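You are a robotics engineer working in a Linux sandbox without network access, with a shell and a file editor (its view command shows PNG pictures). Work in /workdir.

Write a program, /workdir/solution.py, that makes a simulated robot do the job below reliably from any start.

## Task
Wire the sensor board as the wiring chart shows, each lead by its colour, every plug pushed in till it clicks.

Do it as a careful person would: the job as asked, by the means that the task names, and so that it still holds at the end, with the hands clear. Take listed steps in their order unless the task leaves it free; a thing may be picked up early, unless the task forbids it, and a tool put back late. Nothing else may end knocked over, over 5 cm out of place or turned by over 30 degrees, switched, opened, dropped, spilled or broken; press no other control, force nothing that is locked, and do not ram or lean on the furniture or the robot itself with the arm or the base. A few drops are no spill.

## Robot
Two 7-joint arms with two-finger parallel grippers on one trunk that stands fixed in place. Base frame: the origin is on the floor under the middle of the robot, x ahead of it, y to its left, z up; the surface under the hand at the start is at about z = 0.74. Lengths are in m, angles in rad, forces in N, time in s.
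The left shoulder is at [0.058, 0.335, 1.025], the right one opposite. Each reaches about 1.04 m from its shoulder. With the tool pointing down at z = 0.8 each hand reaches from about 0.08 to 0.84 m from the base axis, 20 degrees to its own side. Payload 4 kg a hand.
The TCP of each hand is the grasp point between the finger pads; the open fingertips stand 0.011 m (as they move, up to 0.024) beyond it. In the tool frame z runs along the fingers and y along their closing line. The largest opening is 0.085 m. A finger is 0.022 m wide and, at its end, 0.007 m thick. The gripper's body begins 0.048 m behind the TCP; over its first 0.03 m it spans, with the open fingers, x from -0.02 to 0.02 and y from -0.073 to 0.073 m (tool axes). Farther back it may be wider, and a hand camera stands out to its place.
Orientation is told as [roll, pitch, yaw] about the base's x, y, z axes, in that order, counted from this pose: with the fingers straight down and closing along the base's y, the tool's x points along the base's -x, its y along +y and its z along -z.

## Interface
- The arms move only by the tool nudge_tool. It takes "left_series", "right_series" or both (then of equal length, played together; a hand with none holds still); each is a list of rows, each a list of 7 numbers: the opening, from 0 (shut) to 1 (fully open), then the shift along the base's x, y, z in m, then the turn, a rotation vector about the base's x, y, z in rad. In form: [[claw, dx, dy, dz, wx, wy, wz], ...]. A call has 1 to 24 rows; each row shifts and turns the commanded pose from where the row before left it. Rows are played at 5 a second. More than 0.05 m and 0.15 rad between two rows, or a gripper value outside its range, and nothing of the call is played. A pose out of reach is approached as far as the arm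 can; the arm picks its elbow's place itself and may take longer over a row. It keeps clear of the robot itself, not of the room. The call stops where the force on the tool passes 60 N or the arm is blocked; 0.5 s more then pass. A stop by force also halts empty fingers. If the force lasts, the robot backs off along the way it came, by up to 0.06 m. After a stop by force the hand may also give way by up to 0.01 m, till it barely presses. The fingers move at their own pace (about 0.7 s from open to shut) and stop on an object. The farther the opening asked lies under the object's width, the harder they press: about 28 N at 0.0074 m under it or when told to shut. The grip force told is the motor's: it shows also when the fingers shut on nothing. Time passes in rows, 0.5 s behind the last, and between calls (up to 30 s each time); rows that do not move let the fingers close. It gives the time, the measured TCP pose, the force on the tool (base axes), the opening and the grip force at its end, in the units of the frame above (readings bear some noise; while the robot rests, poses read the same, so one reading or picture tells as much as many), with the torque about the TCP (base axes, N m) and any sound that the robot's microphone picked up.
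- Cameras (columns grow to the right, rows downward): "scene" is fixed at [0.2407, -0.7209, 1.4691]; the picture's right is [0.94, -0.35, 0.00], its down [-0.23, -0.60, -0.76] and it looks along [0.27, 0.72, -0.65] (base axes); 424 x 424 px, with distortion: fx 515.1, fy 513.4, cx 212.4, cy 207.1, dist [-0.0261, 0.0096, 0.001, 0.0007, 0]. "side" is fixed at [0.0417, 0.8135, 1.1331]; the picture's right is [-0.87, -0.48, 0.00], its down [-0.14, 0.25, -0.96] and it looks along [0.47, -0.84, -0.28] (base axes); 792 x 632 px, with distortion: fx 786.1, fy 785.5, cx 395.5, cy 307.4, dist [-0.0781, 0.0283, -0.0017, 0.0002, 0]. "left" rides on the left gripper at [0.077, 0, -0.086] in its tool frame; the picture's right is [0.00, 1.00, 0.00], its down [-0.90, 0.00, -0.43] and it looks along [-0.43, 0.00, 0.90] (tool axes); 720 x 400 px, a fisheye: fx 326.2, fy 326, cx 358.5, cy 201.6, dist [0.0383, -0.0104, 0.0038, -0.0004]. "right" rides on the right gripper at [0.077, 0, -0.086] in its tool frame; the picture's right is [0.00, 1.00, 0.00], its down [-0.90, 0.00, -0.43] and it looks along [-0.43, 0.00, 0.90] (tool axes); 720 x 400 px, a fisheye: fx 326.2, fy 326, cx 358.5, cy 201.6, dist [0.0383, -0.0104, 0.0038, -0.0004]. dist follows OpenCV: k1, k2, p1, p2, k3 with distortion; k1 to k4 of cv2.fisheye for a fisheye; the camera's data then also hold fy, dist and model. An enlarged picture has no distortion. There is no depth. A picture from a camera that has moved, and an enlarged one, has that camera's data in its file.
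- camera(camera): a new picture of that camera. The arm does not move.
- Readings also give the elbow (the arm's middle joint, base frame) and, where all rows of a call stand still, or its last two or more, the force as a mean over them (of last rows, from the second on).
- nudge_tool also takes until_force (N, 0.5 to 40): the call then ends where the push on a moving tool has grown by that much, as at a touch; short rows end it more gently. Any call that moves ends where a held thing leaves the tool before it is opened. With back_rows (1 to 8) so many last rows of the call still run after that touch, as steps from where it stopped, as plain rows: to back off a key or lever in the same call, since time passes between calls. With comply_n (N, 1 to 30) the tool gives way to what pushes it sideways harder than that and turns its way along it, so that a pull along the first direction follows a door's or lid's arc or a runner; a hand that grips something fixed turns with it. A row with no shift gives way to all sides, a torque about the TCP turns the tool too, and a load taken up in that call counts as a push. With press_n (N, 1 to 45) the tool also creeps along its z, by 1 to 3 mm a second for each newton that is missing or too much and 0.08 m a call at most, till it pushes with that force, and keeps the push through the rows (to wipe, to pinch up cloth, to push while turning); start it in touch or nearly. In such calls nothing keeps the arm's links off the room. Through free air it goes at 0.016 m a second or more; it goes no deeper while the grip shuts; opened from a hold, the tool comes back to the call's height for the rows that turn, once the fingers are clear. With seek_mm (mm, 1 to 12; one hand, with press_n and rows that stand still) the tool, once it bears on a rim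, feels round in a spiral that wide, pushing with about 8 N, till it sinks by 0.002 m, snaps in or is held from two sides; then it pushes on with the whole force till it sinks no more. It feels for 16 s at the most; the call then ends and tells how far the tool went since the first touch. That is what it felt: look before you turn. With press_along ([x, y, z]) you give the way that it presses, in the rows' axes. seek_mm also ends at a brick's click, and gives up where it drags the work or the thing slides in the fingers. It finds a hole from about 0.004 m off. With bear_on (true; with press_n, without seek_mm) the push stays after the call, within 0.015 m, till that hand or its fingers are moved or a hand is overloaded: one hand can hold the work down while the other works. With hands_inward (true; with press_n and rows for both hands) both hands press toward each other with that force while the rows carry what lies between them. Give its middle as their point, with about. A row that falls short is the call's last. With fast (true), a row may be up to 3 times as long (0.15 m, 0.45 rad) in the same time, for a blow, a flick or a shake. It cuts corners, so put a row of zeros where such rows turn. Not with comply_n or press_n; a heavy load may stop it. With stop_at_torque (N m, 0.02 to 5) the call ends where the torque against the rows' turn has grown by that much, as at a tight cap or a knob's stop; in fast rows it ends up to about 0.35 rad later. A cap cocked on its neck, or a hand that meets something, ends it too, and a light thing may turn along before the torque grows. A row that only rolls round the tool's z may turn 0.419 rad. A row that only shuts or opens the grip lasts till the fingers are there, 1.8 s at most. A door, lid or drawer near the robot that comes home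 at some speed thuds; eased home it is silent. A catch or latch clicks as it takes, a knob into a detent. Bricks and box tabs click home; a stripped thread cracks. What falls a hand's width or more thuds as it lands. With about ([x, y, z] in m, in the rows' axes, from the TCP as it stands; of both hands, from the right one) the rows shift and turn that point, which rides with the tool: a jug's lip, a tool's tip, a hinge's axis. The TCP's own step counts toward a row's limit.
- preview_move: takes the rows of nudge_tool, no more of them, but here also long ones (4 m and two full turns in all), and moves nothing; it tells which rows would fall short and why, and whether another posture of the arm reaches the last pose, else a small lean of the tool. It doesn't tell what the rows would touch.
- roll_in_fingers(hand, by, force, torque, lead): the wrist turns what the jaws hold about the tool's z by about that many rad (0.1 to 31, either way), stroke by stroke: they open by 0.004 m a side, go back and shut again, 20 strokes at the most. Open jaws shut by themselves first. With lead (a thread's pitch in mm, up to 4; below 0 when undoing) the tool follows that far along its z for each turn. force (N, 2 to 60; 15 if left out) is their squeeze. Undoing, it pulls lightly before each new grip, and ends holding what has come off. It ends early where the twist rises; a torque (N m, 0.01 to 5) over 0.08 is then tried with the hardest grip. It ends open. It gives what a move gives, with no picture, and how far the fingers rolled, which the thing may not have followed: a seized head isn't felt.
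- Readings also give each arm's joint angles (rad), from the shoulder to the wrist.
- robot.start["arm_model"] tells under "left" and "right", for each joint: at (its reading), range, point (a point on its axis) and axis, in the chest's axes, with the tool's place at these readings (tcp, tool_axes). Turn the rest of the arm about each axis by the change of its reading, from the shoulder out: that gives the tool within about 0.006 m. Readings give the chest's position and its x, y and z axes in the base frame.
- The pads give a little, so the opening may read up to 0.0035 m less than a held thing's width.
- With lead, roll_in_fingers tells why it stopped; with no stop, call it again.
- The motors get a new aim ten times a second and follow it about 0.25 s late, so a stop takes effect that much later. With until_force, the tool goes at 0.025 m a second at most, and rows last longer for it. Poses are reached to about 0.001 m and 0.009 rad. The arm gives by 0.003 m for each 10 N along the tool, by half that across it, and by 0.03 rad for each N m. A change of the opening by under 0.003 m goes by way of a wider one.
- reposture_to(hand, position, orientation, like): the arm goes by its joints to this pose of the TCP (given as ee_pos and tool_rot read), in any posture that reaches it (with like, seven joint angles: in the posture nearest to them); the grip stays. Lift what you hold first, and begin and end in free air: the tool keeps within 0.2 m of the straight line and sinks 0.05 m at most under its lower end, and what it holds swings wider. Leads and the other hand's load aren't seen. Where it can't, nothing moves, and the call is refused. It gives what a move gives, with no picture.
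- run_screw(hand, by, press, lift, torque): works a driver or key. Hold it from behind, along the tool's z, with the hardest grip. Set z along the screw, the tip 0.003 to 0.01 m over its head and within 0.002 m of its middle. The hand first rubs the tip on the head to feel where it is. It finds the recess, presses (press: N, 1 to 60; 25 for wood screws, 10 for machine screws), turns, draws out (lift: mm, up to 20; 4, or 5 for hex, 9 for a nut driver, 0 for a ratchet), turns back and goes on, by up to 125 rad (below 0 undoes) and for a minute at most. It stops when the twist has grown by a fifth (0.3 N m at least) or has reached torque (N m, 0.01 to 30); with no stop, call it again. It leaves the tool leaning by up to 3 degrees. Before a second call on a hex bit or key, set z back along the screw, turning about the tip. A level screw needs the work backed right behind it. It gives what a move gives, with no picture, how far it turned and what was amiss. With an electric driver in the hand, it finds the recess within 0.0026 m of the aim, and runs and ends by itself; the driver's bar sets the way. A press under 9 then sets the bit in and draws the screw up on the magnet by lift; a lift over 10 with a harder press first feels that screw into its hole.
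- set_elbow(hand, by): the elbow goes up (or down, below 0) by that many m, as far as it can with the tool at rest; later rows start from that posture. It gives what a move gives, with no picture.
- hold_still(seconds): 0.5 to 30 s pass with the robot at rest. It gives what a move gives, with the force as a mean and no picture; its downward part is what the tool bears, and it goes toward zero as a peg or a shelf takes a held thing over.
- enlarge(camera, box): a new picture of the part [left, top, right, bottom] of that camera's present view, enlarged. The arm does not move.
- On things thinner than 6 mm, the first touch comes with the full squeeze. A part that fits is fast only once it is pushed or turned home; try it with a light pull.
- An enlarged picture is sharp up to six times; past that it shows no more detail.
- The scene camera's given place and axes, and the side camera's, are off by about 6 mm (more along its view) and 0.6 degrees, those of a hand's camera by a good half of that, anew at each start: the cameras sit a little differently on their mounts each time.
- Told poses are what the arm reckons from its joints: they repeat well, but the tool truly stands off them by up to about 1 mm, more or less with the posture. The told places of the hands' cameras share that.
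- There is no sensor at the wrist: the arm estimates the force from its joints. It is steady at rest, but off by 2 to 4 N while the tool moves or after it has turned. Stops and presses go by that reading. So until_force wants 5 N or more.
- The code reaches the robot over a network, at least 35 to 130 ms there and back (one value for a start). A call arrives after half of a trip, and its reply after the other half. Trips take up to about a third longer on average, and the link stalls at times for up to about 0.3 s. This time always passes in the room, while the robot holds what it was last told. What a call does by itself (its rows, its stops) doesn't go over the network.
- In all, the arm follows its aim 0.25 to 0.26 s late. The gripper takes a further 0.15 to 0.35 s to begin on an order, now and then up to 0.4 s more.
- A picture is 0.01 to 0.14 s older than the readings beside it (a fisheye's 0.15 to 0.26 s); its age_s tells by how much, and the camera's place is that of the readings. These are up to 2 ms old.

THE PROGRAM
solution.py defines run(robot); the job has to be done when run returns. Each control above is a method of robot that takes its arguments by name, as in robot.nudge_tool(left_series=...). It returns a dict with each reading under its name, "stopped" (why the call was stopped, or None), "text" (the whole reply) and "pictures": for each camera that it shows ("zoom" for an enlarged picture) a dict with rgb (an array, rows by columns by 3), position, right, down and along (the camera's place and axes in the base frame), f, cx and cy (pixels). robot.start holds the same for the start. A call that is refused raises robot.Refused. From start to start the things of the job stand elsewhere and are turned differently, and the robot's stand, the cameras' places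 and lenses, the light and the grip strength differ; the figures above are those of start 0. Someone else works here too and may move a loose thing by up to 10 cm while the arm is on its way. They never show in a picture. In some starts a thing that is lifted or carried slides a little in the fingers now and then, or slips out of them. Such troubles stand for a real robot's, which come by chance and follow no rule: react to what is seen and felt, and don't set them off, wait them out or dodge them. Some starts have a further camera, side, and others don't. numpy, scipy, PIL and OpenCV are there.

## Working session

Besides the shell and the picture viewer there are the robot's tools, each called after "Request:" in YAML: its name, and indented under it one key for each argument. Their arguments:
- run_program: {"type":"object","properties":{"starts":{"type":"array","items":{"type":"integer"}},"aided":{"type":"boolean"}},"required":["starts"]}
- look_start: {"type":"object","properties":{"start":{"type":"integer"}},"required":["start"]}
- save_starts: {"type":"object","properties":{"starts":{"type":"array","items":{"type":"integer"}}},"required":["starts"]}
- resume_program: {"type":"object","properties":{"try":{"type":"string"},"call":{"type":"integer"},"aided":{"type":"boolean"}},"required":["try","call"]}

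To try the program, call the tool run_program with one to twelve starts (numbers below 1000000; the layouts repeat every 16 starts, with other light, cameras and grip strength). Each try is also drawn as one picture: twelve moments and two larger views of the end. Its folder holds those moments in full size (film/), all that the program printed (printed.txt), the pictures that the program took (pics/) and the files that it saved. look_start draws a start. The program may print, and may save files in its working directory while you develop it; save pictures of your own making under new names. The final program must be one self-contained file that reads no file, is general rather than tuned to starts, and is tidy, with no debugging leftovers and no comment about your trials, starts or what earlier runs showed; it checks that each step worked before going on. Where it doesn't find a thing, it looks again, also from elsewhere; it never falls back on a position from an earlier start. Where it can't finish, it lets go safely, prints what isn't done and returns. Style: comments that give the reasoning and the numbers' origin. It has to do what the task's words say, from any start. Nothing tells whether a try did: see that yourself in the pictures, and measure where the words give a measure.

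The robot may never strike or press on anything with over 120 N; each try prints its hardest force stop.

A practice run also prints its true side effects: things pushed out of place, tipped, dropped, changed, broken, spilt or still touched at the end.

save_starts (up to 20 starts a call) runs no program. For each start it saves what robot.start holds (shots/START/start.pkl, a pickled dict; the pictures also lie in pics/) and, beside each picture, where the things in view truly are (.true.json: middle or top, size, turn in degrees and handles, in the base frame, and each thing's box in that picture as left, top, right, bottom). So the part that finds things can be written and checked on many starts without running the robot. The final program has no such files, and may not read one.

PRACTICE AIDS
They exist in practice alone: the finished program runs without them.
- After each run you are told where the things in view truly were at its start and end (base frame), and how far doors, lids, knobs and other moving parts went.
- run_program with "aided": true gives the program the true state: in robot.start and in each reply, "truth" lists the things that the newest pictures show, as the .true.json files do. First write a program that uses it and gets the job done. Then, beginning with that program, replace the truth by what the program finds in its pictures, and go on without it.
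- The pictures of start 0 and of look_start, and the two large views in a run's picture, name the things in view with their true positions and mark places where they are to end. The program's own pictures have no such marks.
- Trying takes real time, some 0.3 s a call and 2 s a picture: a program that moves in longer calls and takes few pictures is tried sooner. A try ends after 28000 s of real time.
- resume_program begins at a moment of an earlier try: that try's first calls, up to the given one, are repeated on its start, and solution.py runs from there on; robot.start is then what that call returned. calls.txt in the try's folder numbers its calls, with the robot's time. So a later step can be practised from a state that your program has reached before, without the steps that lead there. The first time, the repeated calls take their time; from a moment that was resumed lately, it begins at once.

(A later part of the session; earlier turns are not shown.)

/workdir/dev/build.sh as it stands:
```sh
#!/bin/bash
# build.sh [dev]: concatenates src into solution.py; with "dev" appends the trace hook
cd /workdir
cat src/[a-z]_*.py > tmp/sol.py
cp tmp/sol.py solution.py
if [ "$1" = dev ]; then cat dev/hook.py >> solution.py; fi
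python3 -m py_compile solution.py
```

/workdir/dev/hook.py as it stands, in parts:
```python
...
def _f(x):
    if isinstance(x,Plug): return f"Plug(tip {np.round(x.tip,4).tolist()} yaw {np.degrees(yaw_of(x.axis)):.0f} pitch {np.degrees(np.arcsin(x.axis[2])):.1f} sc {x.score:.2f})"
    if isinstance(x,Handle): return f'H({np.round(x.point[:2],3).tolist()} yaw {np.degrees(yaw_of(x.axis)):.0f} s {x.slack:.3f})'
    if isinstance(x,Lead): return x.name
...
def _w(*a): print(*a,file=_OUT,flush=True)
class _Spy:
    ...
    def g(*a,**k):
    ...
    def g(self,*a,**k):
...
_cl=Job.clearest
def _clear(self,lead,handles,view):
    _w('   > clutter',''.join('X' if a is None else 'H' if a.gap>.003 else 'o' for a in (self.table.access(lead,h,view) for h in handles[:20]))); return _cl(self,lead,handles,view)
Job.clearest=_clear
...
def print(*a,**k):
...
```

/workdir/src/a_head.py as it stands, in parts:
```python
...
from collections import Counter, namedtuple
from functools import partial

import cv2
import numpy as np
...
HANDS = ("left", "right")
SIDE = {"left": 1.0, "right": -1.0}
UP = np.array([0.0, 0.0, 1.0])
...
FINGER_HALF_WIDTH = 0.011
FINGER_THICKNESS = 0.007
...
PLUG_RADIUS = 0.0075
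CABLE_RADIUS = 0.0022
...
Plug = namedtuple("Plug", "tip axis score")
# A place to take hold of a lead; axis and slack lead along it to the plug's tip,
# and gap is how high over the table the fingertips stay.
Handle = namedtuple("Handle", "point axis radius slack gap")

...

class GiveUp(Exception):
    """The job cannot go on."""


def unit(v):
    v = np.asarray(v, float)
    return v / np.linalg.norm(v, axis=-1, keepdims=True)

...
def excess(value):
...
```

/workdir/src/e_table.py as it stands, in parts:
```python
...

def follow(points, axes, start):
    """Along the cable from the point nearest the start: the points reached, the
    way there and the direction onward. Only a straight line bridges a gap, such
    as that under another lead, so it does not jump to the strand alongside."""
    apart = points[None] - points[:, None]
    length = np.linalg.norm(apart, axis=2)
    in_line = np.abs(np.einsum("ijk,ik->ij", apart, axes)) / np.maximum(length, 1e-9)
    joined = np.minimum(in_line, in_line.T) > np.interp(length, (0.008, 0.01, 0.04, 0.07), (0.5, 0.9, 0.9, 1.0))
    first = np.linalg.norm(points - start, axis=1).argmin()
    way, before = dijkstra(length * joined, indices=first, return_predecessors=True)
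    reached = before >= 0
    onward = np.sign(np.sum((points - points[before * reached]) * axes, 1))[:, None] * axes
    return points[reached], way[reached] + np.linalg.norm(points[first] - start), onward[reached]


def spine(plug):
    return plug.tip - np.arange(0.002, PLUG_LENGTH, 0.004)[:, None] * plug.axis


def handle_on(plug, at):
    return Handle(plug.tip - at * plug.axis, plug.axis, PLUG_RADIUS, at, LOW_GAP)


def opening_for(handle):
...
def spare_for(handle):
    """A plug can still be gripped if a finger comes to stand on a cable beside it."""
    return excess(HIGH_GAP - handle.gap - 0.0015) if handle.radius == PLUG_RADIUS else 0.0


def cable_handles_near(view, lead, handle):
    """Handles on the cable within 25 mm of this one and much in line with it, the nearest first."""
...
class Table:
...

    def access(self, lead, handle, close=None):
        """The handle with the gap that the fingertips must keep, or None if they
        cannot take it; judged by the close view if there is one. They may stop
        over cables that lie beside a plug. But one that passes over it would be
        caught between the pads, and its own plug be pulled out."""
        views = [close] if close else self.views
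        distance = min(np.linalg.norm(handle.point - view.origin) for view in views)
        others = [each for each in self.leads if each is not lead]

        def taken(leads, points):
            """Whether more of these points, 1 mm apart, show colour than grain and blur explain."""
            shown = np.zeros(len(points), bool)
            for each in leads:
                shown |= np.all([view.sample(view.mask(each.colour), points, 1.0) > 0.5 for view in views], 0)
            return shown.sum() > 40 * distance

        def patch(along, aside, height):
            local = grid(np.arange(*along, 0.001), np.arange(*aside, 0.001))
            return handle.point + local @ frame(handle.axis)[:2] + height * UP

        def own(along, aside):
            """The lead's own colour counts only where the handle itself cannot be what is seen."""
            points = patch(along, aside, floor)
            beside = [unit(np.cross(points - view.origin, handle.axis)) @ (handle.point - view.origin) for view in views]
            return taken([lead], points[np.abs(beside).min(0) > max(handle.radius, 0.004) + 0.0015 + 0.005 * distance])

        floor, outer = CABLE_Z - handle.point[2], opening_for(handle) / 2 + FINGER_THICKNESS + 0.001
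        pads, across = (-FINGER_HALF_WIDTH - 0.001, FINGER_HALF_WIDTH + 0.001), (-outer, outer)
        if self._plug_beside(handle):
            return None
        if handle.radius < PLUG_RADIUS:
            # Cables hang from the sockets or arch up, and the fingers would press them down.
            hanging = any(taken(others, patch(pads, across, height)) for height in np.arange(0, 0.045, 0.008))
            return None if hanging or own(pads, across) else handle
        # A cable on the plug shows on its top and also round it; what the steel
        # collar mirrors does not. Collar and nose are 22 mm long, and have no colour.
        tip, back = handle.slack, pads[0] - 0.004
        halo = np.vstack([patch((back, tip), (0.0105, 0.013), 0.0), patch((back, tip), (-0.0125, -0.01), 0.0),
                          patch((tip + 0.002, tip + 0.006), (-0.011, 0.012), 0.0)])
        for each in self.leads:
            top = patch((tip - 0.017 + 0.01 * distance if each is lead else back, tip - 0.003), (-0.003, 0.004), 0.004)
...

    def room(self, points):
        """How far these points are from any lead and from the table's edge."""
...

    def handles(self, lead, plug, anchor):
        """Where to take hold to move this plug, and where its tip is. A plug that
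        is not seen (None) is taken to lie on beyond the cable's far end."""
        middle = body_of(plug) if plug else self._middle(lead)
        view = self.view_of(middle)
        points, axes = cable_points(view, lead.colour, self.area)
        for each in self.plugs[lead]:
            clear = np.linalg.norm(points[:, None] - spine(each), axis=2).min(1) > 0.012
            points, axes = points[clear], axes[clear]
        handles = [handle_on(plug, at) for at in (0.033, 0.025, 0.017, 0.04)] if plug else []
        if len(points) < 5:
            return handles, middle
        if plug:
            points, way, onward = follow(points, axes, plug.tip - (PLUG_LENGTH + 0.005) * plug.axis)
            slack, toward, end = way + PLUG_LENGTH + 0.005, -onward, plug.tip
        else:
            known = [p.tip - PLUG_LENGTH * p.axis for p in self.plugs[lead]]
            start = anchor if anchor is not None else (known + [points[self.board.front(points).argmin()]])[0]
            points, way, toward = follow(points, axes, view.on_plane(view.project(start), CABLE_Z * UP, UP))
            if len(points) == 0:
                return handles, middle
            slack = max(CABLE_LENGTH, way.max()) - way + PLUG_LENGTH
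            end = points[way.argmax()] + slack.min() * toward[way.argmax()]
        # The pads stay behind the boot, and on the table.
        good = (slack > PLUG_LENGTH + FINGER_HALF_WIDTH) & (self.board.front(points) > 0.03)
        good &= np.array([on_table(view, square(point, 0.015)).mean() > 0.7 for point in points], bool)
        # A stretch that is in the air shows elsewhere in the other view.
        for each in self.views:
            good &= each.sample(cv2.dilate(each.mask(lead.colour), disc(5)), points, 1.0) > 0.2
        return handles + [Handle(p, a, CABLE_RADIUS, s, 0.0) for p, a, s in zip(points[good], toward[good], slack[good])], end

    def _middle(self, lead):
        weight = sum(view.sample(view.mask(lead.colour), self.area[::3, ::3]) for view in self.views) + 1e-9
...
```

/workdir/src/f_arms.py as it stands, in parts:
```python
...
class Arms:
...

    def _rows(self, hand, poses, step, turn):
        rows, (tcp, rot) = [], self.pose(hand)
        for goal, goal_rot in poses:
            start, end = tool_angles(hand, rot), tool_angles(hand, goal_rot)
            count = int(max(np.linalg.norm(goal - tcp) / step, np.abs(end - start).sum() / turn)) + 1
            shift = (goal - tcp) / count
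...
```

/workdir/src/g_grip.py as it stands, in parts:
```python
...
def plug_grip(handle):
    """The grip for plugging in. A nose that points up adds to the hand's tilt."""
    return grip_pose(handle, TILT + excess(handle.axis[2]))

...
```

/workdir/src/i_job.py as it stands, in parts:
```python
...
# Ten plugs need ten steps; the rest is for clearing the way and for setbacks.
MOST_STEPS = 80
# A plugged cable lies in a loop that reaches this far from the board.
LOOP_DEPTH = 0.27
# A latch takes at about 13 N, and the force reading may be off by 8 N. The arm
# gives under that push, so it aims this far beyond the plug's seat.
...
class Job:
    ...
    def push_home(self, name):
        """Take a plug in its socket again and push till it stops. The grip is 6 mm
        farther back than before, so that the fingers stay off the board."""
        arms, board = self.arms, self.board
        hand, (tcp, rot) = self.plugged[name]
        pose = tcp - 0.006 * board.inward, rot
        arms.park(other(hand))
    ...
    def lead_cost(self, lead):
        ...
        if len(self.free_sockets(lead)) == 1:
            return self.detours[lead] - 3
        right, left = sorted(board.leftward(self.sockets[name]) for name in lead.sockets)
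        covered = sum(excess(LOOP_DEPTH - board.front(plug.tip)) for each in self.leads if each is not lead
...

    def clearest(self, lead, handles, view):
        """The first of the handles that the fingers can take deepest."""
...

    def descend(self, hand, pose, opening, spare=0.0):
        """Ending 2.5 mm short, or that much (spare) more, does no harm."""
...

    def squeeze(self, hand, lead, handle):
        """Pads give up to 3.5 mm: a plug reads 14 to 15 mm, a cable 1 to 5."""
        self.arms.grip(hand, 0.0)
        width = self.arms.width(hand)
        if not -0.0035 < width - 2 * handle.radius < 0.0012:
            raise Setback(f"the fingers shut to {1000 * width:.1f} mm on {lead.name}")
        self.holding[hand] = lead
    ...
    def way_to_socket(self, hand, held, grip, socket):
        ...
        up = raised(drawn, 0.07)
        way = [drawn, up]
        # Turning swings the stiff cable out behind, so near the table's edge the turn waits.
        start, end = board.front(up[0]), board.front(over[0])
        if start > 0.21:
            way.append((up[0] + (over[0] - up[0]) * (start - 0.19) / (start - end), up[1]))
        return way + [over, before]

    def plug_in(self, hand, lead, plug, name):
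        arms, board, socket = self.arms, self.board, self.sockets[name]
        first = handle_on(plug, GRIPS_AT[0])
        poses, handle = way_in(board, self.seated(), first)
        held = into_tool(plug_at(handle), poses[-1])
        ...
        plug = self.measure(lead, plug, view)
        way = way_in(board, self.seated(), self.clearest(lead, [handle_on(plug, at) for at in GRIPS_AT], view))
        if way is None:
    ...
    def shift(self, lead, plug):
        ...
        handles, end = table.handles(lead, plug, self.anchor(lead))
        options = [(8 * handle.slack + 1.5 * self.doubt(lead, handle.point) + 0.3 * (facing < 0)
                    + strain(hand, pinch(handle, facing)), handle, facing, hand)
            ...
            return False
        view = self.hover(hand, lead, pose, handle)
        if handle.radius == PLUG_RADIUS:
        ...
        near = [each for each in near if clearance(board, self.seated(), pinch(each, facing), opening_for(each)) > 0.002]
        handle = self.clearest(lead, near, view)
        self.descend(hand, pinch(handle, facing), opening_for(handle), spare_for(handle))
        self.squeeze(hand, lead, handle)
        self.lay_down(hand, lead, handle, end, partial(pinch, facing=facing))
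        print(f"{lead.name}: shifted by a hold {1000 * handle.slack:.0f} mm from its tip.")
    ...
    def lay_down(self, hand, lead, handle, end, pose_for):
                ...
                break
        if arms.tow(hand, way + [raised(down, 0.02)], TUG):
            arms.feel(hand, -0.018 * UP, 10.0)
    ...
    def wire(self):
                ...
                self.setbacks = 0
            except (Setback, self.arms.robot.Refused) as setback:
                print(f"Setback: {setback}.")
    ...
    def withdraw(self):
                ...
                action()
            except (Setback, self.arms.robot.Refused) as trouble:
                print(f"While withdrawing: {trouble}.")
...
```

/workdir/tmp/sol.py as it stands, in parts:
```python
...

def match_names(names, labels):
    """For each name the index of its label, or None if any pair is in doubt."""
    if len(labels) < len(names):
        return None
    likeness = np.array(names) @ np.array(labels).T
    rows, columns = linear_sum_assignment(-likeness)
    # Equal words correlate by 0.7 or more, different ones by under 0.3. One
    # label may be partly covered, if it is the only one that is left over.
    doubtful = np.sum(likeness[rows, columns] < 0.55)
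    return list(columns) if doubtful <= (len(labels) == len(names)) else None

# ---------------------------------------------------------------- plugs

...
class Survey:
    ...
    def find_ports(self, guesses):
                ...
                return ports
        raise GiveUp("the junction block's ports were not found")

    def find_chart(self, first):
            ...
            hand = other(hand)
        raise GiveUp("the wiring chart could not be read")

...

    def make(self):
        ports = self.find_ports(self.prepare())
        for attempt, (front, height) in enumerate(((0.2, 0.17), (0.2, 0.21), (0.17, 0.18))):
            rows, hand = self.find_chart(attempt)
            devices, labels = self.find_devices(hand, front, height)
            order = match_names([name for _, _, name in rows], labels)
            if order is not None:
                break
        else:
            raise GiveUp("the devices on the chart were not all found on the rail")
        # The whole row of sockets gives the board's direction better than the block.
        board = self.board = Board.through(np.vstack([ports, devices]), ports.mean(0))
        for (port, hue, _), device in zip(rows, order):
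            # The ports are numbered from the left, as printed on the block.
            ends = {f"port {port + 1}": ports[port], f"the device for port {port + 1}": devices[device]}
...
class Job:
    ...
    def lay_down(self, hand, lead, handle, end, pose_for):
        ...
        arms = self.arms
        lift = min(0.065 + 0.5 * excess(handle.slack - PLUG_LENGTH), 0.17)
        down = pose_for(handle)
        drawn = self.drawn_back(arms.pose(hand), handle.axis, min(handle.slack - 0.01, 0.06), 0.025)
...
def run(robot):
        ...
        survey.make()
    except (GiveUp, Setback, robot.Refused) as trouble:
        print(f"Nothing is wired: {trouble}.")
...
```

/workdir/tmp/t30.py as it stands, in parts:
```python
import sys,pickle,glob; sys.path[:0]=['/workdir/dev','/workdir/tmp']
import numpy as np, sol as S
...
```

```bash
cd /workdir && cp -r src old/src_v4 && python3 - <<'EOF'
import re
def sub(path, old, new, count=1):
    s=open(path).read(); assert s.count(old)>=1, (path, old[:60]); assert count!=1 or s.count(old)==1, (path,'many',old[:60])
    open(path,'w').write(s.replace(old,new))
A,E,F,G,I='src/a_head.py','src/e_table.py','src/f_arms.py','src/g_grip.py','src/i_job.py'
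sub(A,'''# A place to take hold of a lead; axis and slack lead along it to the plug's tip,
# and gap is how high over the table the fingertips stay.
Handle = namedtuple("Handle", "point axis radius slack gap")''','''# A place to take hold of a lead. axis and slack lead along it to the plug's tip,
# gap is how high over the table the fingertips stay, and risk is 0 if nothing
# is in their way, else 1 or more.
Handle = namedtuple("Handle", "point axis radius slack gap risk", defaults=(0.0,))''')
sub(A,'''class GiveUp(Exception):
    """The job cannot go on."""
''','''class GiveUp(Exception):
    """The job cannot go on."""


# A fit that breaks down on an odd picture is a setback like any other.
SETBACKS = (Setback, ValueError, IndexError, cv2.error)
''')
# ---- table
sub(E,'''    """A plug can still be gripped if a finger comes to stand on a cable beside it."""
    return excess(HIGH_GAP - handle.gap - 0.0015) if handle.radius == PLUG_RADIUS else 0.0''',
'''    """A plug can still be gripped if a finger comes to stand on a cable beside
    it, and among other cables that is worth a try with any handle."""
    if handle.risk:
        return 0.003
    return excess(HIGH_GAP - handle.gap - 0.0015) if handle.radius == PLUG_RADIUS else 0.0''')
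s=open(E).read()
a=s.index('    def access(self'); b=s.index('    def room(self')
s=s[:a]+'''    def access(self, lead, handle, close=None):
        """The handle with its gap and risk, judged by the close view if there is
        one. The fingers may stop over cables that lie beside a plug. But one that
        passes over it may be caught between the pads, and its own plug be pulled out."""
        if self._plug_beside(handle):
            return handle._replace(risk=np.inf)
        views = [close] if close else self.views
        distance = min(np.linalg.norm(handle.point - view.origin) for view in views)
        others = [each for each in self.leads if each is not lead]
        # Up close a cable shows its full colour, and the block's glow on the table does not.
        least = 0.99 if close else 0.5

        def taken(leads, points):
            """How many more of these points, 1 mm apart, show colour than grain and blur explain."""
            shown = np.zeros(len(points), bool)
            for each in leads:
                shown |= np.all([view.sample(view.mask(each.colour), points, 1.0) > least for view in views], 0)
            return excess(shown.sum() - 40 * distance)

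        def patch(along, aside, height):
            local = grid(np.arange(*along, 0.001), np.arange(*aside, 0.001))
            return handle.point + local @ frame(handle.axis)[:2] + height * UP

        def own(along, aside):
            """The lead's own colour counts only where the handle itself cannot be what is seen."""
            points = patch(along, aside, floor)
            beside = [unit(np.cross(points - view.origin, handle.axis)) @ (handle.point - view.origin) for view in views]
            return taken([lead], points[np.abs(beside).min(0) > max(handle.radius, 0.004) + 0.0015 + 0.005 * distance])

        floor, outer = CABLE_Z - handle.point[2], opening_for(handle) / 2 + FINGER_THICKNESS + 0.001
        pads, across = (-FINGER_HALF_WIDTH - 0.001, FINGER_HALF_WIDTH + 0.001), (-outer, outer)
        if handle.radius < PLUG_RADIUS:
            # Cables hang from the sockets or arch up, and the fingers would press them down.
            clutter = own(pads, across) + max(taken(others, patch(pads, across, up)) for up in np.arange(0, 0.045, 0.008))
        else:
            # A cable on the plug shows on its top and also round it; what the steel
            # collar mirrors does not. Collar and nose are 22 mm long, and have no colour.
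            tip, back = handle.slack, pads[0] - 0.004
            halo = np.vstack([patch((back, tip), (0.0105, 0.013), 0.0), patch((back, tip), (-0.0125, -0.01), 0.0),
                              patch((tip + 0.002, tip + 0.006), (-0.011, 0.012), 0.0)])
            clutter = min(own((back - 0.01, tip), (-outer, 0)), own((back - 0.01, tip), (0, outer)))
            for each in self.leads:
                top = patch((tip - 0.017 + 0.01 * distance if each is lead else back, tip - 0.003), (-0.003, 0.004), 0.004)
                clutter += taken([each], top) * (taken([each], halo) > 0)
            if own(pads, across) or taken(others, patch(pads, across, floor)):
                handle = handle._replace(gap=HIGH_GAP)
        # A cable right across the fingers' place covers about 130 points.
        return handle._replace(risk=(clutter > 0) + clutter / 130)

'''+s[b:]
a=s.index('    def handles(self'); b=s.index('    def _middle(self')
s=s[:a]+'''    def handles(self, lead, plug, anchor):
        """Where to take hold to move this plug, and where its tip is. A plug that
        is not seen (None) is taken to lie on beyond the cable's far end."""
        middle = body_of(plug) if plug else self._middle(lead)
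        view = self.view_of(middle)
        points, axes = cable_points(view, lead.colour, self.area)
        for each in self.plugs[lead]:
            clear = np.linalg.norm(points[:, None] - spine(each), axis=2).min(1) > 0.012
            points, axes = points[clear], axes[clear]
        handles = [handle_on(plug, at) for at in (0.033, 0.025, 0.017, 0.04)] if plug else []
        if len(points) < 5:
            return handles, middle
        if plug:
            way, onward, followed = follow(points, axes, plug.tip - (PLUG_LENGTH + 0.005) * plug.axis)
            slack, toward, end = way + PLUG_LENGTH + 0.005, -onward, plug.tip
        else:
            known = [p.tip - PLUG_LENGTH * p.axis for p in self.plugs[lead]]
            start = anchor if anchor is not None else (known + [points[self.board.front(points).argmin()]])[0]
            way, toward, followed = follow(points, axes, view.on_plane(view.project(start), CABLE_Z * UP, UP))
            slack = max(CABLE_LENGTH, way.max()) - way + PLUG_LENGTH
            end = points[way.argmax()] + slack.min() * toward[way.argmax()]
        # The pads stay behind the boot, and on the table.
        good = (slack > PLUG_LENGTH + FINGER_HALF_WIDTH) & (self.board.front(points) > 0.03)
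        good &= np.array([on_table(view, square(point, 0.015)).mean() > 0.7 for point in points], bool)
        # A stretch that is in the air shows elsewhere in the other view.
        lying = np.all([each.sample(cv2.dilate(each.mask(lead.colour), disc(5)), points, 1.0) > 0.2 for each in self.views], 0)
        risk = 2.0 - followed - lying
        return handles + [Handle(points[i], toward[i], CABLE_RADIUS, slack[i], 0.0, risk[i]) for i in np.flatnonzero(good)], end

'''+s[b:]
a=s.index('def follow('); b=s.index('def spine(')
s=s[:a]+'''def follow(points, axes, start):
    """Along the cable from the point nearest the start: for each point the way
    there, the direction onward, and whether that is sure. A straight line
    bridges a gap, such as that under another lead. Any other jump may lead to
    the strand alongside, so it is made only where nothing else goes on."""
    apart = points[None] - points[:, None]
    length = np.linalg.norm(apart, axis=2)
    in_line = np.abs(np.einsum("ijk,ik->ij", apart, axes)) / np.maximum(length, 1e-9)
    joined = np.minimum(in_line, in_line.T) > np.interp(length, (0.008, 0.01, 0.04, 0.07), (0.5, 0.9, 0.9, 1.0))
    first = np.linalg.norm(points - start, axis=1).argmin()
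    way, before = dijkstra(length * joined, indices=first, return_predecessors=True)
    sure = np.isfinite(way)
    while not np.isfinite(way).all():
        last = np.where(np.isfinite(way), way, -1).argmax()
        landing = np.where(np.isfinite(way), np.inf, length[last]).argmin()
        joined[last, landing] = joined[landing, last] = True
        way, before = dijkstra(length * joined, indices=first, return_predecessors=True)
    behind = np.where(before[:, None] >= 0, points[before * (before >= 0)], start)
    onward = np.where(np.sum((points - behind) * axes, 1)[:, None] < 0, -axes, axes)
    return way + np.linalg.norm(points[first] - start), onward, sure


'''+s[b:]
open(E,'w').write(s)
EOF
grep -n "access\|follow(" src/*.py dev/hook.py
```

```text
src/e_table.py:27:def follow(points, axes, start):
src/e_table.py:146:    def access(self, lead, handle, close=None):
src/e_table.py:216:            way, onward, followed = follow(points, axes, plug.tip - (PLUG_LENGTH + 0.005) * plug.axis)
src/e_table.py:221:            way, toward, followed = follow(points, axes, view.on_plane(view.project(start), CABLE_Z * UP, UP))
src/i_job.py:148:            crowded = not any(self.table.access(lead, handle_on(plug, at)) for at in GRIPS_AT)
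src/i_job.py:187:        open_ones = [handle for handle in (self.table.access(lead, each, view) for each in handles) if handle]
src/i_job.py:322:                    and table.access(lead, handle)):
dev/hook.py:56:    _w('   > clutter',''.join('X' if a is None else 'H' if a.gap>.003 else 'o' for a in (self.table.access(lead,h,view) for h in handles[:20]))); return _cl(self,lead,handles,view)
```

```bash
cd /workdir && cat > dev/ed.py <<'EOF'
def sub(path, old, new, many=False):
    s=open(path).read(); assert s.count(old)>=1, (path, old[:70]); assert many or s.count(old)==1, (path,'many',old[:70])
    open(path,'w').write(s.replace(old,new))
def between(path, a, b, new):
    s=open(path).read(); i=s.index(a); j=s.index(b,i) if b else len(s); open(path,'w').write(s[:i]+new+s[j:])
A,B,C,D,E,F,G,H,I=('/workdir/src/'+n for n in 'a_head.py b_view.py c_board.py d_plug.py e_table.py f_arms.py g_grip.py h_survey.py i_job.py'.split())
EOF
cat > tmp/e1.py <<'EOF'
import sys; sys.path.insert(0,'/workdir/dev')
from ed import *
sub(E,'''            slack = max(CABLE_LENGTH, way.max()) - way + PLUG_LENGTH
            end = points[way.argmax()] + slack.min() * toward[way.argmax()]
''','''            slack = max(CABLE_LENGTH, way[followed].max()) - way + PLUG_LENGTH
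            last = np.where(slack > 0, way, 0).argmax()
            end = points[last] + slack[last] * toward[last]
''')
# ---- arms
sub(F,'''    def _rows(self, hand, poses, step, turn):
        rows, (tcp, rot) = [], self.pose(hand)
        for goal, goal_rot in poses:
            start, end = tool_angles(hand, rot), tool_angles(hand, goal_rot)
            count''','''    def angles(self, hand):
        """As tool_angles, but the last joint tells on which side of its stop the
        hand is. It reads 0 where the hand faces along the forearm, about 1.2 rad inward."""
        angles = tool_angles(hand, self.pose(hand)[1])
        about = -SIDE[hand] * (self.state[hand + "_joint angles"][6] + 1.2)
        return np.r_[about + wrap(angles[0] - about), angles[1:]]

    def _rows(self, hand, poses, step, turn):
        rows, (tcp, rot), end = [], self.pose(hand), self.angles(hand)
        for goal, goal_rot in poses:
            start, end = end, tool_angles(hand, goal_rot)
            # The elbow can make room for a small turn, which so never goes the long way round.
            if abs(wrap(end[0] - start[0])) < 0.8:
                end[0] = start[0] + wrap(end[0] - start[0])
            count''')
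# ---- grips
sub(G,'''    """The grip for plugging in. A nose that points up adds to the hand's tilt."""
    return grip_pose(handle, TILT + excess(handle.axis[2]))''','''    """The grip for plugging in. The hand tilts with the plug, but only half way
    with one that its cable props up, as that sinks when it is touched."""
    return grip_pose(handle, TILT + max(handle.axis[2], handle.axis[2] / 2))''')
# ---- job
sub(I,'''        """Take a plug in its socket again and push till it stops. The grip is 6 mm
        farther back than before, so that the fingers stay off the board."""''','''        """Take a plug in its socket again and push till it stops. The grip is 6 mm
        farther back than before, so that the fingers stay off the board, and
        6 mm deeper, since a plug that stands out sags."""''')
sub(I,'pose = tcp - 0.006 * board.inward, rot','pose = tcp + 0.006 * (rot[:, 2] - board.inward), rot')
sub(I,'''            return self.detours[lead] - 3
''','''            return 0.7 * self.detours[lead] - 8
''')
sub(I,'crowded = not any(self.table.access(lead, handle_on(plug, at)) for at in GRIPS_AT)','crowded = all(self.table.access(lead, handle_on(plug, at)).risk for at in GRIPS_AT)')
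between(I,'    def clearest(self','    def descend(self','''    def clearest(self, lead, handles, view, patience):
        """The first of the handles that the fingers can take most freely. Once
        that many steps (patience) have not helped, more is risked with each."""
        best = min((self.table.access(lead, each, view) for each in handles), key=lambda h: (h.risk, h.gap), default=None)
        if best is None or best.risk > 0.7 * excess(self.detours[lead] - patience):
            raise Setback(f"{lead.name} has no room for the fingers there")
        return best

''')
sub(I,'''    def squeeze(self, hand, lead, handle):
        """Pads give up to 3.5 mm: a plug reads 14 to 15 mm, a cable 1 to 5."""''','''    def squeeze(self, hand, lead, handle, spare=0.0):
        """Pads give up to 3.5 mm: a plug reads 14 to 15 mm, a cable 1 to 5."""''')
sub(I,'< 0.0012:\n            raise Setback(f"the fingers shut','< 0.0012 + spare:\n            raise Setback(f"the fingers shut')
sub(I,'[handle_on(plug, at) for at in GRIPS_AT], view))','[handle_on(plug, at) for at in GRIPS_AT], view, 6))')
between(I,'        options = [(8 * handle.slack','        view = self.hover(hand, lead, pose, handle)','''        options = []
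        for handle in handles:
            cost = 8 * handle.slack + 1.5 * (self.doubt(lead, handle.point) + handle.risk) + 2.5 * table.access(lead, handle).risk
            for facing in (1, -1):
                pose = pinch(handle, facing)
                if np.isfinite(cost) and clearance(board, self.seated(), pose, opening_for(handle)) > 0.006:
                    options += [(cost + 0.3 * (facing < 0) + strain(hand, pose), handle, facing, hand)
                                for hand in HANDS if strain(hand, pose) < 2]
        for _, handle, facing, hand in sorted(options, key=lambda option: option[0])[:MOST_PREVIEWS]:
            pose = pinch(handle, facing)
            arms.park(other(hand))
            if arms.can_reach(hand, raised(pose, 0.14), pose):
                break
        else:
            return False
''')
sub(I,'''        handle = self.clearest(lead, near, view)
        self.descend(hand, pinch(handle, facing), opening_for(handle), spare_for(handle))
        self.squeeze(hand, lead, handle)
''','''        handle = self.clearest(lead, near, view, 1)
        self.descend(hand, pinch(handle, facing), opening_for(handle), spare_for(handle))
        # Another cable may come along, since the pull on it is watched.
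        self.squeeze(hand, lead, handle, 2 * CABLE_RADIUS * bool(handle.risk))
''')
between(I,'        way = [drawn, up]\n        for spot in','        if arms.tow(','''        way = [drawn, up]
        poses = (pose_for(spot) for spot in self.resting_spots(lead, handle, end, lift))
        fit = (pose for pose in poses if strain(hand, pose) < 1.5 and abs(tool_angles(hand, pose[1])[0] - arms.angles(hand)[0]) < 2
               and clearance(self.board, self.seated(), pose, NARROW) > 0.01)
        for pose in islice(fit, 0, 3 * MOST_PREVIEWS, 3):
            # The last part of a long tail is laid down on the move, so that it stays straight.
            over = up[0] + (raised(pose, lift)[0] - up[0]) * (0.6 if handle.slack > STIFF_LENGTH else 1.0), pose[1]
            if arms.can_reach(hand, up, over, pose):
                way, down = way + [over], pose
                break
''')
sub(I,'''MOST_STEPS = 80
''','''MOST_STEPS = 80
# If this many of the best poses are out of reach, the others will be too.
MOST_PREVIEWS = 12
''')
sub(A,'from functools import partial\n','from functools import partial\nfrom itertools import islice\n')
sub(I,'except (Setback, self.arms.robot.Refused) as setback','except (*SETBACKS, self.arms.robot.Refused) as setback')
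sub(I,'except (Setback, self.arms.robot.Refused) as trouble','except (*SETBACKS, self.arms.robot.Refused) as trouble')
sub('/workdir/dev/hook.py','''def _clear(self,lead,handles,view):
    _w('   > clutter',''.join('X' if a is None else 'H' if a.gap>.003 else 'o' for a in (self.table.access(lead,h,view) for h in handles[:20]))); return _cl(self,lead,handles,view)''','''def _clear(self,lead,handles,view,p):
    _w('   > clutter',self.detours[lead],''.join(f'({a.risk:.1f})' if a.risk else 'H' if a.gap>.003 else 'o' for a in (self.table.access(lead,h,view) for h in handles[:14]))); return _cl(self,lead,handles,view,p)''')
sub('/workdir/dev/hook.py',"s {x.slack:.3f})'","s {x.slack:.3f}'+(f' risk {x.risk:.1f})' if x.risk else ')')")
EOF
python3 tmp/e1.py && dev/build.sh && cat > tmp/t31.py <<'EOF'
from t17 import *
class Stop(Exception): pass
class FA:
    def park(s,h): pass
    def can_reach(s,*a): return True
def first_shift(j,l,p):
    j.arms=FA(); got=[]
    def hover(hand,lead,pose,handle): got.append((hand,handle)); raise Stop
    j.hover=hover
    try: j.shift(l,p)
    except Stop: pass
    return got[0] if got else None
if __name__=='__main__':
  for name,call in (('017_start46',259),('017_start15',61),('017_start15',581)):
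    r,j,n=job_at(name,call); b=j.board
    for l in j.leads:
        if len(j.free_sockets(l))!=1: continue
        for p in j.table.plugs[l]+[None]:
            t=time.time(); hs,end=j.table.handles(l,p,j.anchor(l)); hs.sort(key=lambda h:h.slack); t1=time.time()
            print(name,n,l.name,p is not None,len(hs),'end',np.round([b.front(end),b.leftward(end)],3))
            print('   ',' '.join(f'{h.slack*1000:.0f}:{h.risk:.0f}/{j.table.access(l,h).risk:.1f}' for h in hs[::3]),'times',round(t1-t,2),round(time.time()-t1,2))
            for k in range(5):
                t=time.time(); g=first_shift(j,l,p)
                if g is None: print('      none'); break
                h=g[1]; print('     ',g[0],f'{b.front(h.point)*1000:.0f}/{b.leftward(h.point)*1000:.0f} slack {h.slack:.3f} risk {h.risk} {j.table.access(l,h).risk:.1f}',round(time.time()-t,1)); j.balked.append((l,h.point))
            j.balked=[]
EOF
cd tmp && python3 t31.py
```

```text
017_start46 259 lead 6 True 179 end [0.161 0.064]
    17:0/0.0 40:0/0.0 77:1/1.1 86:1/0.0 94:1/0.0 102:1/1.4 112:0/2.1 122:0/inf 126:0/2.3 129:0/inf 132:0/2.0 137:0/1.6 141:1/1.4 150:0/1.6 162:0/1.4 170:0/1.2 177:0/1.3 182:0/1.7 186:0/1.6 193:0/1.9 197:0/2.0 203:0/2.4 209:0/3.0 213:0/3.0 218:0/2.2 227:0/2.2 230:1/1.8 234:1/1.9 238:1/1.5 246:1/1.6 255:1/1.9 263:1/2.1 273:1/2.0 281:1/1.9 290:1/2.0 299:0/1.9 307:0/1.8 319:0/1.8 329:0/1.9 339:1/2.0 348:1/2.0 360:1/1.9 369:1/1.6 381:1/1.1 390:1/0.0 402:1/0.0 410:1/0.0 421:1/0.0 431:1/0.0 439:1/0.0 448:1/0.0 460:1/0.0 473:1/0.0 481:1/0.0 491:1/0.0 501:1/0.0 510:1/0.0 517:1/0.0 525:1/0.0 536:1/0.0 times 0.13 0.36
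      left 151/78 slack 0.017 risk 0.0 0.0 1.7
      left 138/96 slack 0.040 risk 0.0 0.0 1.7
      left 151/78 slack 0.017 risk 0.0 0.0 1.7
      left 138/96 slack 0.040 risk 0.0 0.0 1.8
      left 111/115 slack 0.082 risk 1.0 0.0 1.6
017_start46 259 lead 6 False 134 end [0.103 0.143]
    89:0/2.3 97:1/3.0 105:0/2.9 116:0/2.2 128:0/1.6 140:0/1.8 184:0/inf 196:0/inf 208:0/1.3 216:0/1.3 228:0/1.3 239:0/1.3 248:0/1.2 260:0/1.6 268:0/1.7 280:0/1.9 288:0/2.2 300:1/2.1 308:1/2.0 318:1/1.7 327:1/1.9 336:1/2.0 345:1/2.0 355:1/1.9 366:1/1.9 375:0/1.8 386:0/1.8 398:0/1.8 411:1/1.9 420:1/1.9 432:1/1.9 445:1/1.7 453:1/1.4 462:1/1.1 474:1/0.0 482:1/0.0 491:1/0.0 502:1/0.0 511:1/0.0 520:1/0.0 532:1/0.0 541:1/0.0 550:1/0.0 559:1/0.0 565:1/0.0 times 0.13 0.25
      right 136/49 slack 0.209 risk 0.0 1.2 1.3
      left 139/10 slack 0.248 risk 0.0 1.2 1.3
      left 143/130 slack 0.128 risk 0.0 1.6 1.3
      right 136/49 slack 0.209 risk 0.0 1.2 1.2
      right 136/-14 slack 0.272 risk 0.0 1.7 1.3
017_start15 61 lead 4 True 130 end [ 0.035 -0.006]
    17:0/0.0 40:0/0.0 77:0/0.0 89:0/0.0 97:0/0.0 102:0/0.0 109:0/0.0 117:0/0.0 129:0/0.0 141:0/0.0 149:0/0.0 161:0/0.0 169:0/0.0 181:0/0.0 193:0/0.0 204:0/0.0 213:0/0.0 221:0/0.0 230:0/0.0 239:0/0.0 247:0/0.0 260:0/0.0 376:1/0.0 384:1/0.0 398:1/0.0 407:1/0.0 417:1/0.0 426:1/0.0 435:1/0.0 442:1/0.0 446:1/0.0 450:1/0.0 455:1/0.0 457:1/0.0 461:2/0.0 465:2/0.0 468:2/0.0 472:2/0.0 476:2/0.0 477:1/0.0 480:1/0.0 484:2/0.0 487:1/0.0 496:2/0.0 times 0.14 0.27
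      right 80/-386 slack 0.430 risk 1.0 0.0 1.2
      right 96/-398 slack 0.450 risk 1.0 0.0 1.1
      right 116/-397 slack 0.468 risk 1.0 0.0 1.2
      right 131/-411 slack 0.487 risk 1.0 0.0 1.2
      right 80/-386 slack 0.430 risk 1.0 0.0 1.2
017_start15 61 lead 4 False 126 end [-0.056  0.031]
    116:1/inf 150:1/0.0 162:1/0.0 171:1/0.0 181:1/0.0 192:1/0.0 200:1/0.0 212:1/0.0 224:1/0.0 232:1/0.0 241:1/0.0 253:1/0.0 264:1/0.0 276:1/0.0 284:1/0.0 296:1/0.0 305:1/0.0 314:1/0.0 323:1/0.0 331:1/0.0 339:1/0.0 458:0/0.0 468:0/0.0 477:0/0.0 479:0/0.0 482:0/0.0 485:0/0.0 486:0/0.0 490:0/0.0 493:0/0.0 496:0/0.0 500:0/0.0 503:0/0.0 505:0/0.0 508:0/0.0 512:0/0.0 516:0/0.0 520:0/0.0 532:1/0.0 543:1/0.0 555:1/0.0 567:1/0.0 times 0.11 0.2
      right 131/-411 slack 0.475 risk 0.0 0.0 1.2
      right 80/-386 slack 0.510 risk 0.0 0.0 1.2
      right 108/-404 slack 0.498 risk 0.0 0.0 1.2
      right 131/-411 slack 0.475 risk 0.0 0.0 1.2
      right 80/-386 slack 0.510 risk 0.0 0.0 1.2
017_start15 581 lead 4 True 145 end [ 0.047 -0.01 ]
    17:0/0.0 40:0/0.0 77:0/1.0 81:0/1.0 93:0/0.0 97:0/inf 103:0/0.0 107:0/0.0 114:0/inf 120:0/0.0 134:0/0.0 143:0/0.0 155:0/0.0 167:0/1.2 180:0/1.4 187:0/1.3 199:0/0.0 208:0/0.0 219:0/0.0 227:0/0.0 236:0/0.0 244:0/0.0 254:0/0.0 262:0/0.0 271:1/1.4 381:1/0.0 390:1/0.0 399:1/0.0 408:1/0.0 417:1/0.0 426:1/0.0 435:1/0.0 447:1/0.0 451:2/0.0 455:1/0.0 460:1/0.0 462:2/0.0 465:2/0.0 469:2/0.0 473:2/0.0 477:1/0.0 481:1/0.0 482:1/0.0 486:1/0.0 489:2/0.0 493:1/0.0 501:2/0.0 1177:2/2.6 1187:2/2.4 times 0.12 0.35
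      right 80/-386 slack 0.435 risk 1.0 0.0 1.2
      right 96/-398 slack 0.455 risk 1.0 0.0 1.2
      right 116/-396 slack 0.472 risk 1.0 0.0 1.2
      right 132/-410 slack 0.493 risk 1.0 0.0 1.2
      right 80/-386 slack 0.435 risk 1.0 0.0 1.3
017_start15 581 lead 4 False 135 end [-0.029  0.041]
    97:2/inf 107:1/inf 116:1/inf 138:1/inf 150:1/1.0 158:2/1.1 171:1/0.0 183:1/0.0 195:1/0.0 207:1/0.0 219:1/0.0 225:1/0.0 243:1/1.3 255:1/1.3 263:1/1.1 274:1/0.0 282:2/0.0 293:1/0.0 301:1/0.0 309:1/0.0 317:1/0.0 326:1/0.0 337:2/0.0 347:2/1.9 457:0/0.0 467:0/0.0 474:0/0.0 477:0/0.0 479:0/0.0 482:0/0.0 486:0/0.0 488:0/0.0 491:0/0.0 496:0/0.0 499:0/0.0 501:0/0.0 505:0/0.0 507:0/0.0 512:0/0.0 516:0/0.0 520:0/0.0 532:1/0.0 544:1/0.0 556:1/0.0 568:1/0.0 times 0.12 0.21
      right 128/-411 slack 0.478 risk 0.0 0.0 1.1
      right 80/-386 slack 0.510 risk 0.0 0.0 1.4
      right 108/-405 slack 0.499 risk 0.0 0.0 1.2
      right 128/-411 slack 0.478 risk 0.0 0.0 1.2
      right 80/-386 slack 0.510 risk 0.0 0.0 1.2
```

```bash
cd /workdir && cat > tmp/e2.py <<'EOF'
import sys; sys.path.insert(0,'/workdir/dev')
from ed import *
sub(I,'1.5 * (self.doubt(lead, handle.point) + handle.risk) + 2.5 * table.access(lead, handle).risk','2 * (self.doubt(lead, handle.point) + handle.risk + table.access(lead, handle).risk)')
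sub(I,'''        lift = min(0.065 + 0.5 * excess(handle.slack - PLUG_LENGTH), 0.17)
''','''        # Neither end of the cable is to be hoisted by more than half its length.
        nearer_end = min(handle.slack - PLUG_LENGTH, CABLE_LENGTH - handle.slack)
        lift = np.clip(0.065 + 0.5 * nearer_end, 0.065, 0.17)
''')
sub(H,'''    def make(self):
        ports = self.find_ports(self.prepare())
        for attempt, (front, height) in enumerate(((0.2, 0.17), (0.2, 0.21), (0.17, 0.18))):
            rows, hand = self.find_chart(attempt)
            devices, labels = self.find_devices(hand, front, height)
            order = match_names([name for _, _, name in rows], labels)
            if order is not None:
                break
        else:
            raise GiveUp("the devices on the chart were not all found on the rail")
''','''    def make(self):
        guesses, ports = self.prepare(), None
        for attempt, (front, height) in enumerate(((0.2, 0.17), (0.2, 0.21), (0.17, 0.18), (0.23, 0.19))):
            try:
                ports = self.find_ports(guesses[attempt:]) if ports is None else ports
                rows, hand = self.find_chart(attempt)
                devices, labels = self.find_devices(hand, front, height)
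                order = match_names([name for _, _, name in rows], labels)
                break
            except (*SETBACKS, self.arms.robot.Refused) as setback:
                print(f"Setback: {setback}.")
        else:
            raise GiveUp("the board could not be surveyed")
''')
sub(H,'''raise GiveUp("the junction block's ports''','''raise Setback("the junction block's ports''')
sub(H,'raise GiveUp("the wiring chart','raise Setback("the wiring chart')
between(C,'def match_names',None,'''def match_names(names, labels):
    """For each name the index of its label."""
    if len(labels) < len(names):
        raise Setback("not all devices on the chart were found on the rail")
    likeness = np.array(names) @ np.array(labels).T
    rows, columns = linear_sum_assignment(-likeness)
    # Equal words correlate by 0.7 or more, different ones by under 0.3. One
    # label may be partly covered, if it is the only one that is left over.
    if np.sum(likeness[rows, columns] < 0.55) > (len(labels) == len(names)):
        raise Setback("the devices' labels do not clearly match the chart")
    return list(columns)
''')
sub(I,'except (GiveUp, Setback, robot.Refused) as trouble','except (GiveUp, *SETBACKS, robot.Refused) as trouble')
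EOF
python3 tmp/e2.py && dev/build.sh dev && cd tmp && python3 t31.py | tail -7
```

```text
017_start15 581 lead 4 False 135 end [-0.029  0.041]
    97:2/inf 107:1/inf 116:1/inf 138:1/inf 150:1/1.0 158:2/1.1 171:1/0.0 183:1/0.0 195:1/0.0 207:1/0.0 219:1/0.0 225:1/0.0 243:1/1.3 255:1/1.3 263:1/1.1 274:1/0.0 282:2/0.0 293:1/0.0 301:1/0.0 309:1/0.0 317:1/0.0 326:1/0.0 337:2/0.0 347:2/1.9 457:0/0.0 467:0/0.0 474:0/0.0 477:0/0.0 479:0/0.0 482:0/0.0 486:0/0.0 488:0/0.0 491:0/0.0 496:0/0.0 499:0/0.0 501:0/0.0 505:0/0.0 507:0/0.0 512:0/0.0 516:0/0.0 520:0/0.0 532:1/0.0 544:1/0.0 556:1/0.0 568:1/0.0 times 0.12 0.23
      right 128/-411 slack 0.478 risk 0.0 0.0 1.3
      right 80/-386 slack 0.510 risk 0.0 0.0 1.2
      right 108/-405 slack 0.499 risk 0.0 0.0 1.2
      right 128/-411 slack 0.478 risk 0.0 0.0 1.3
      right 80/-386 slack 0.510 risk 0.0 0.0 1.3
```

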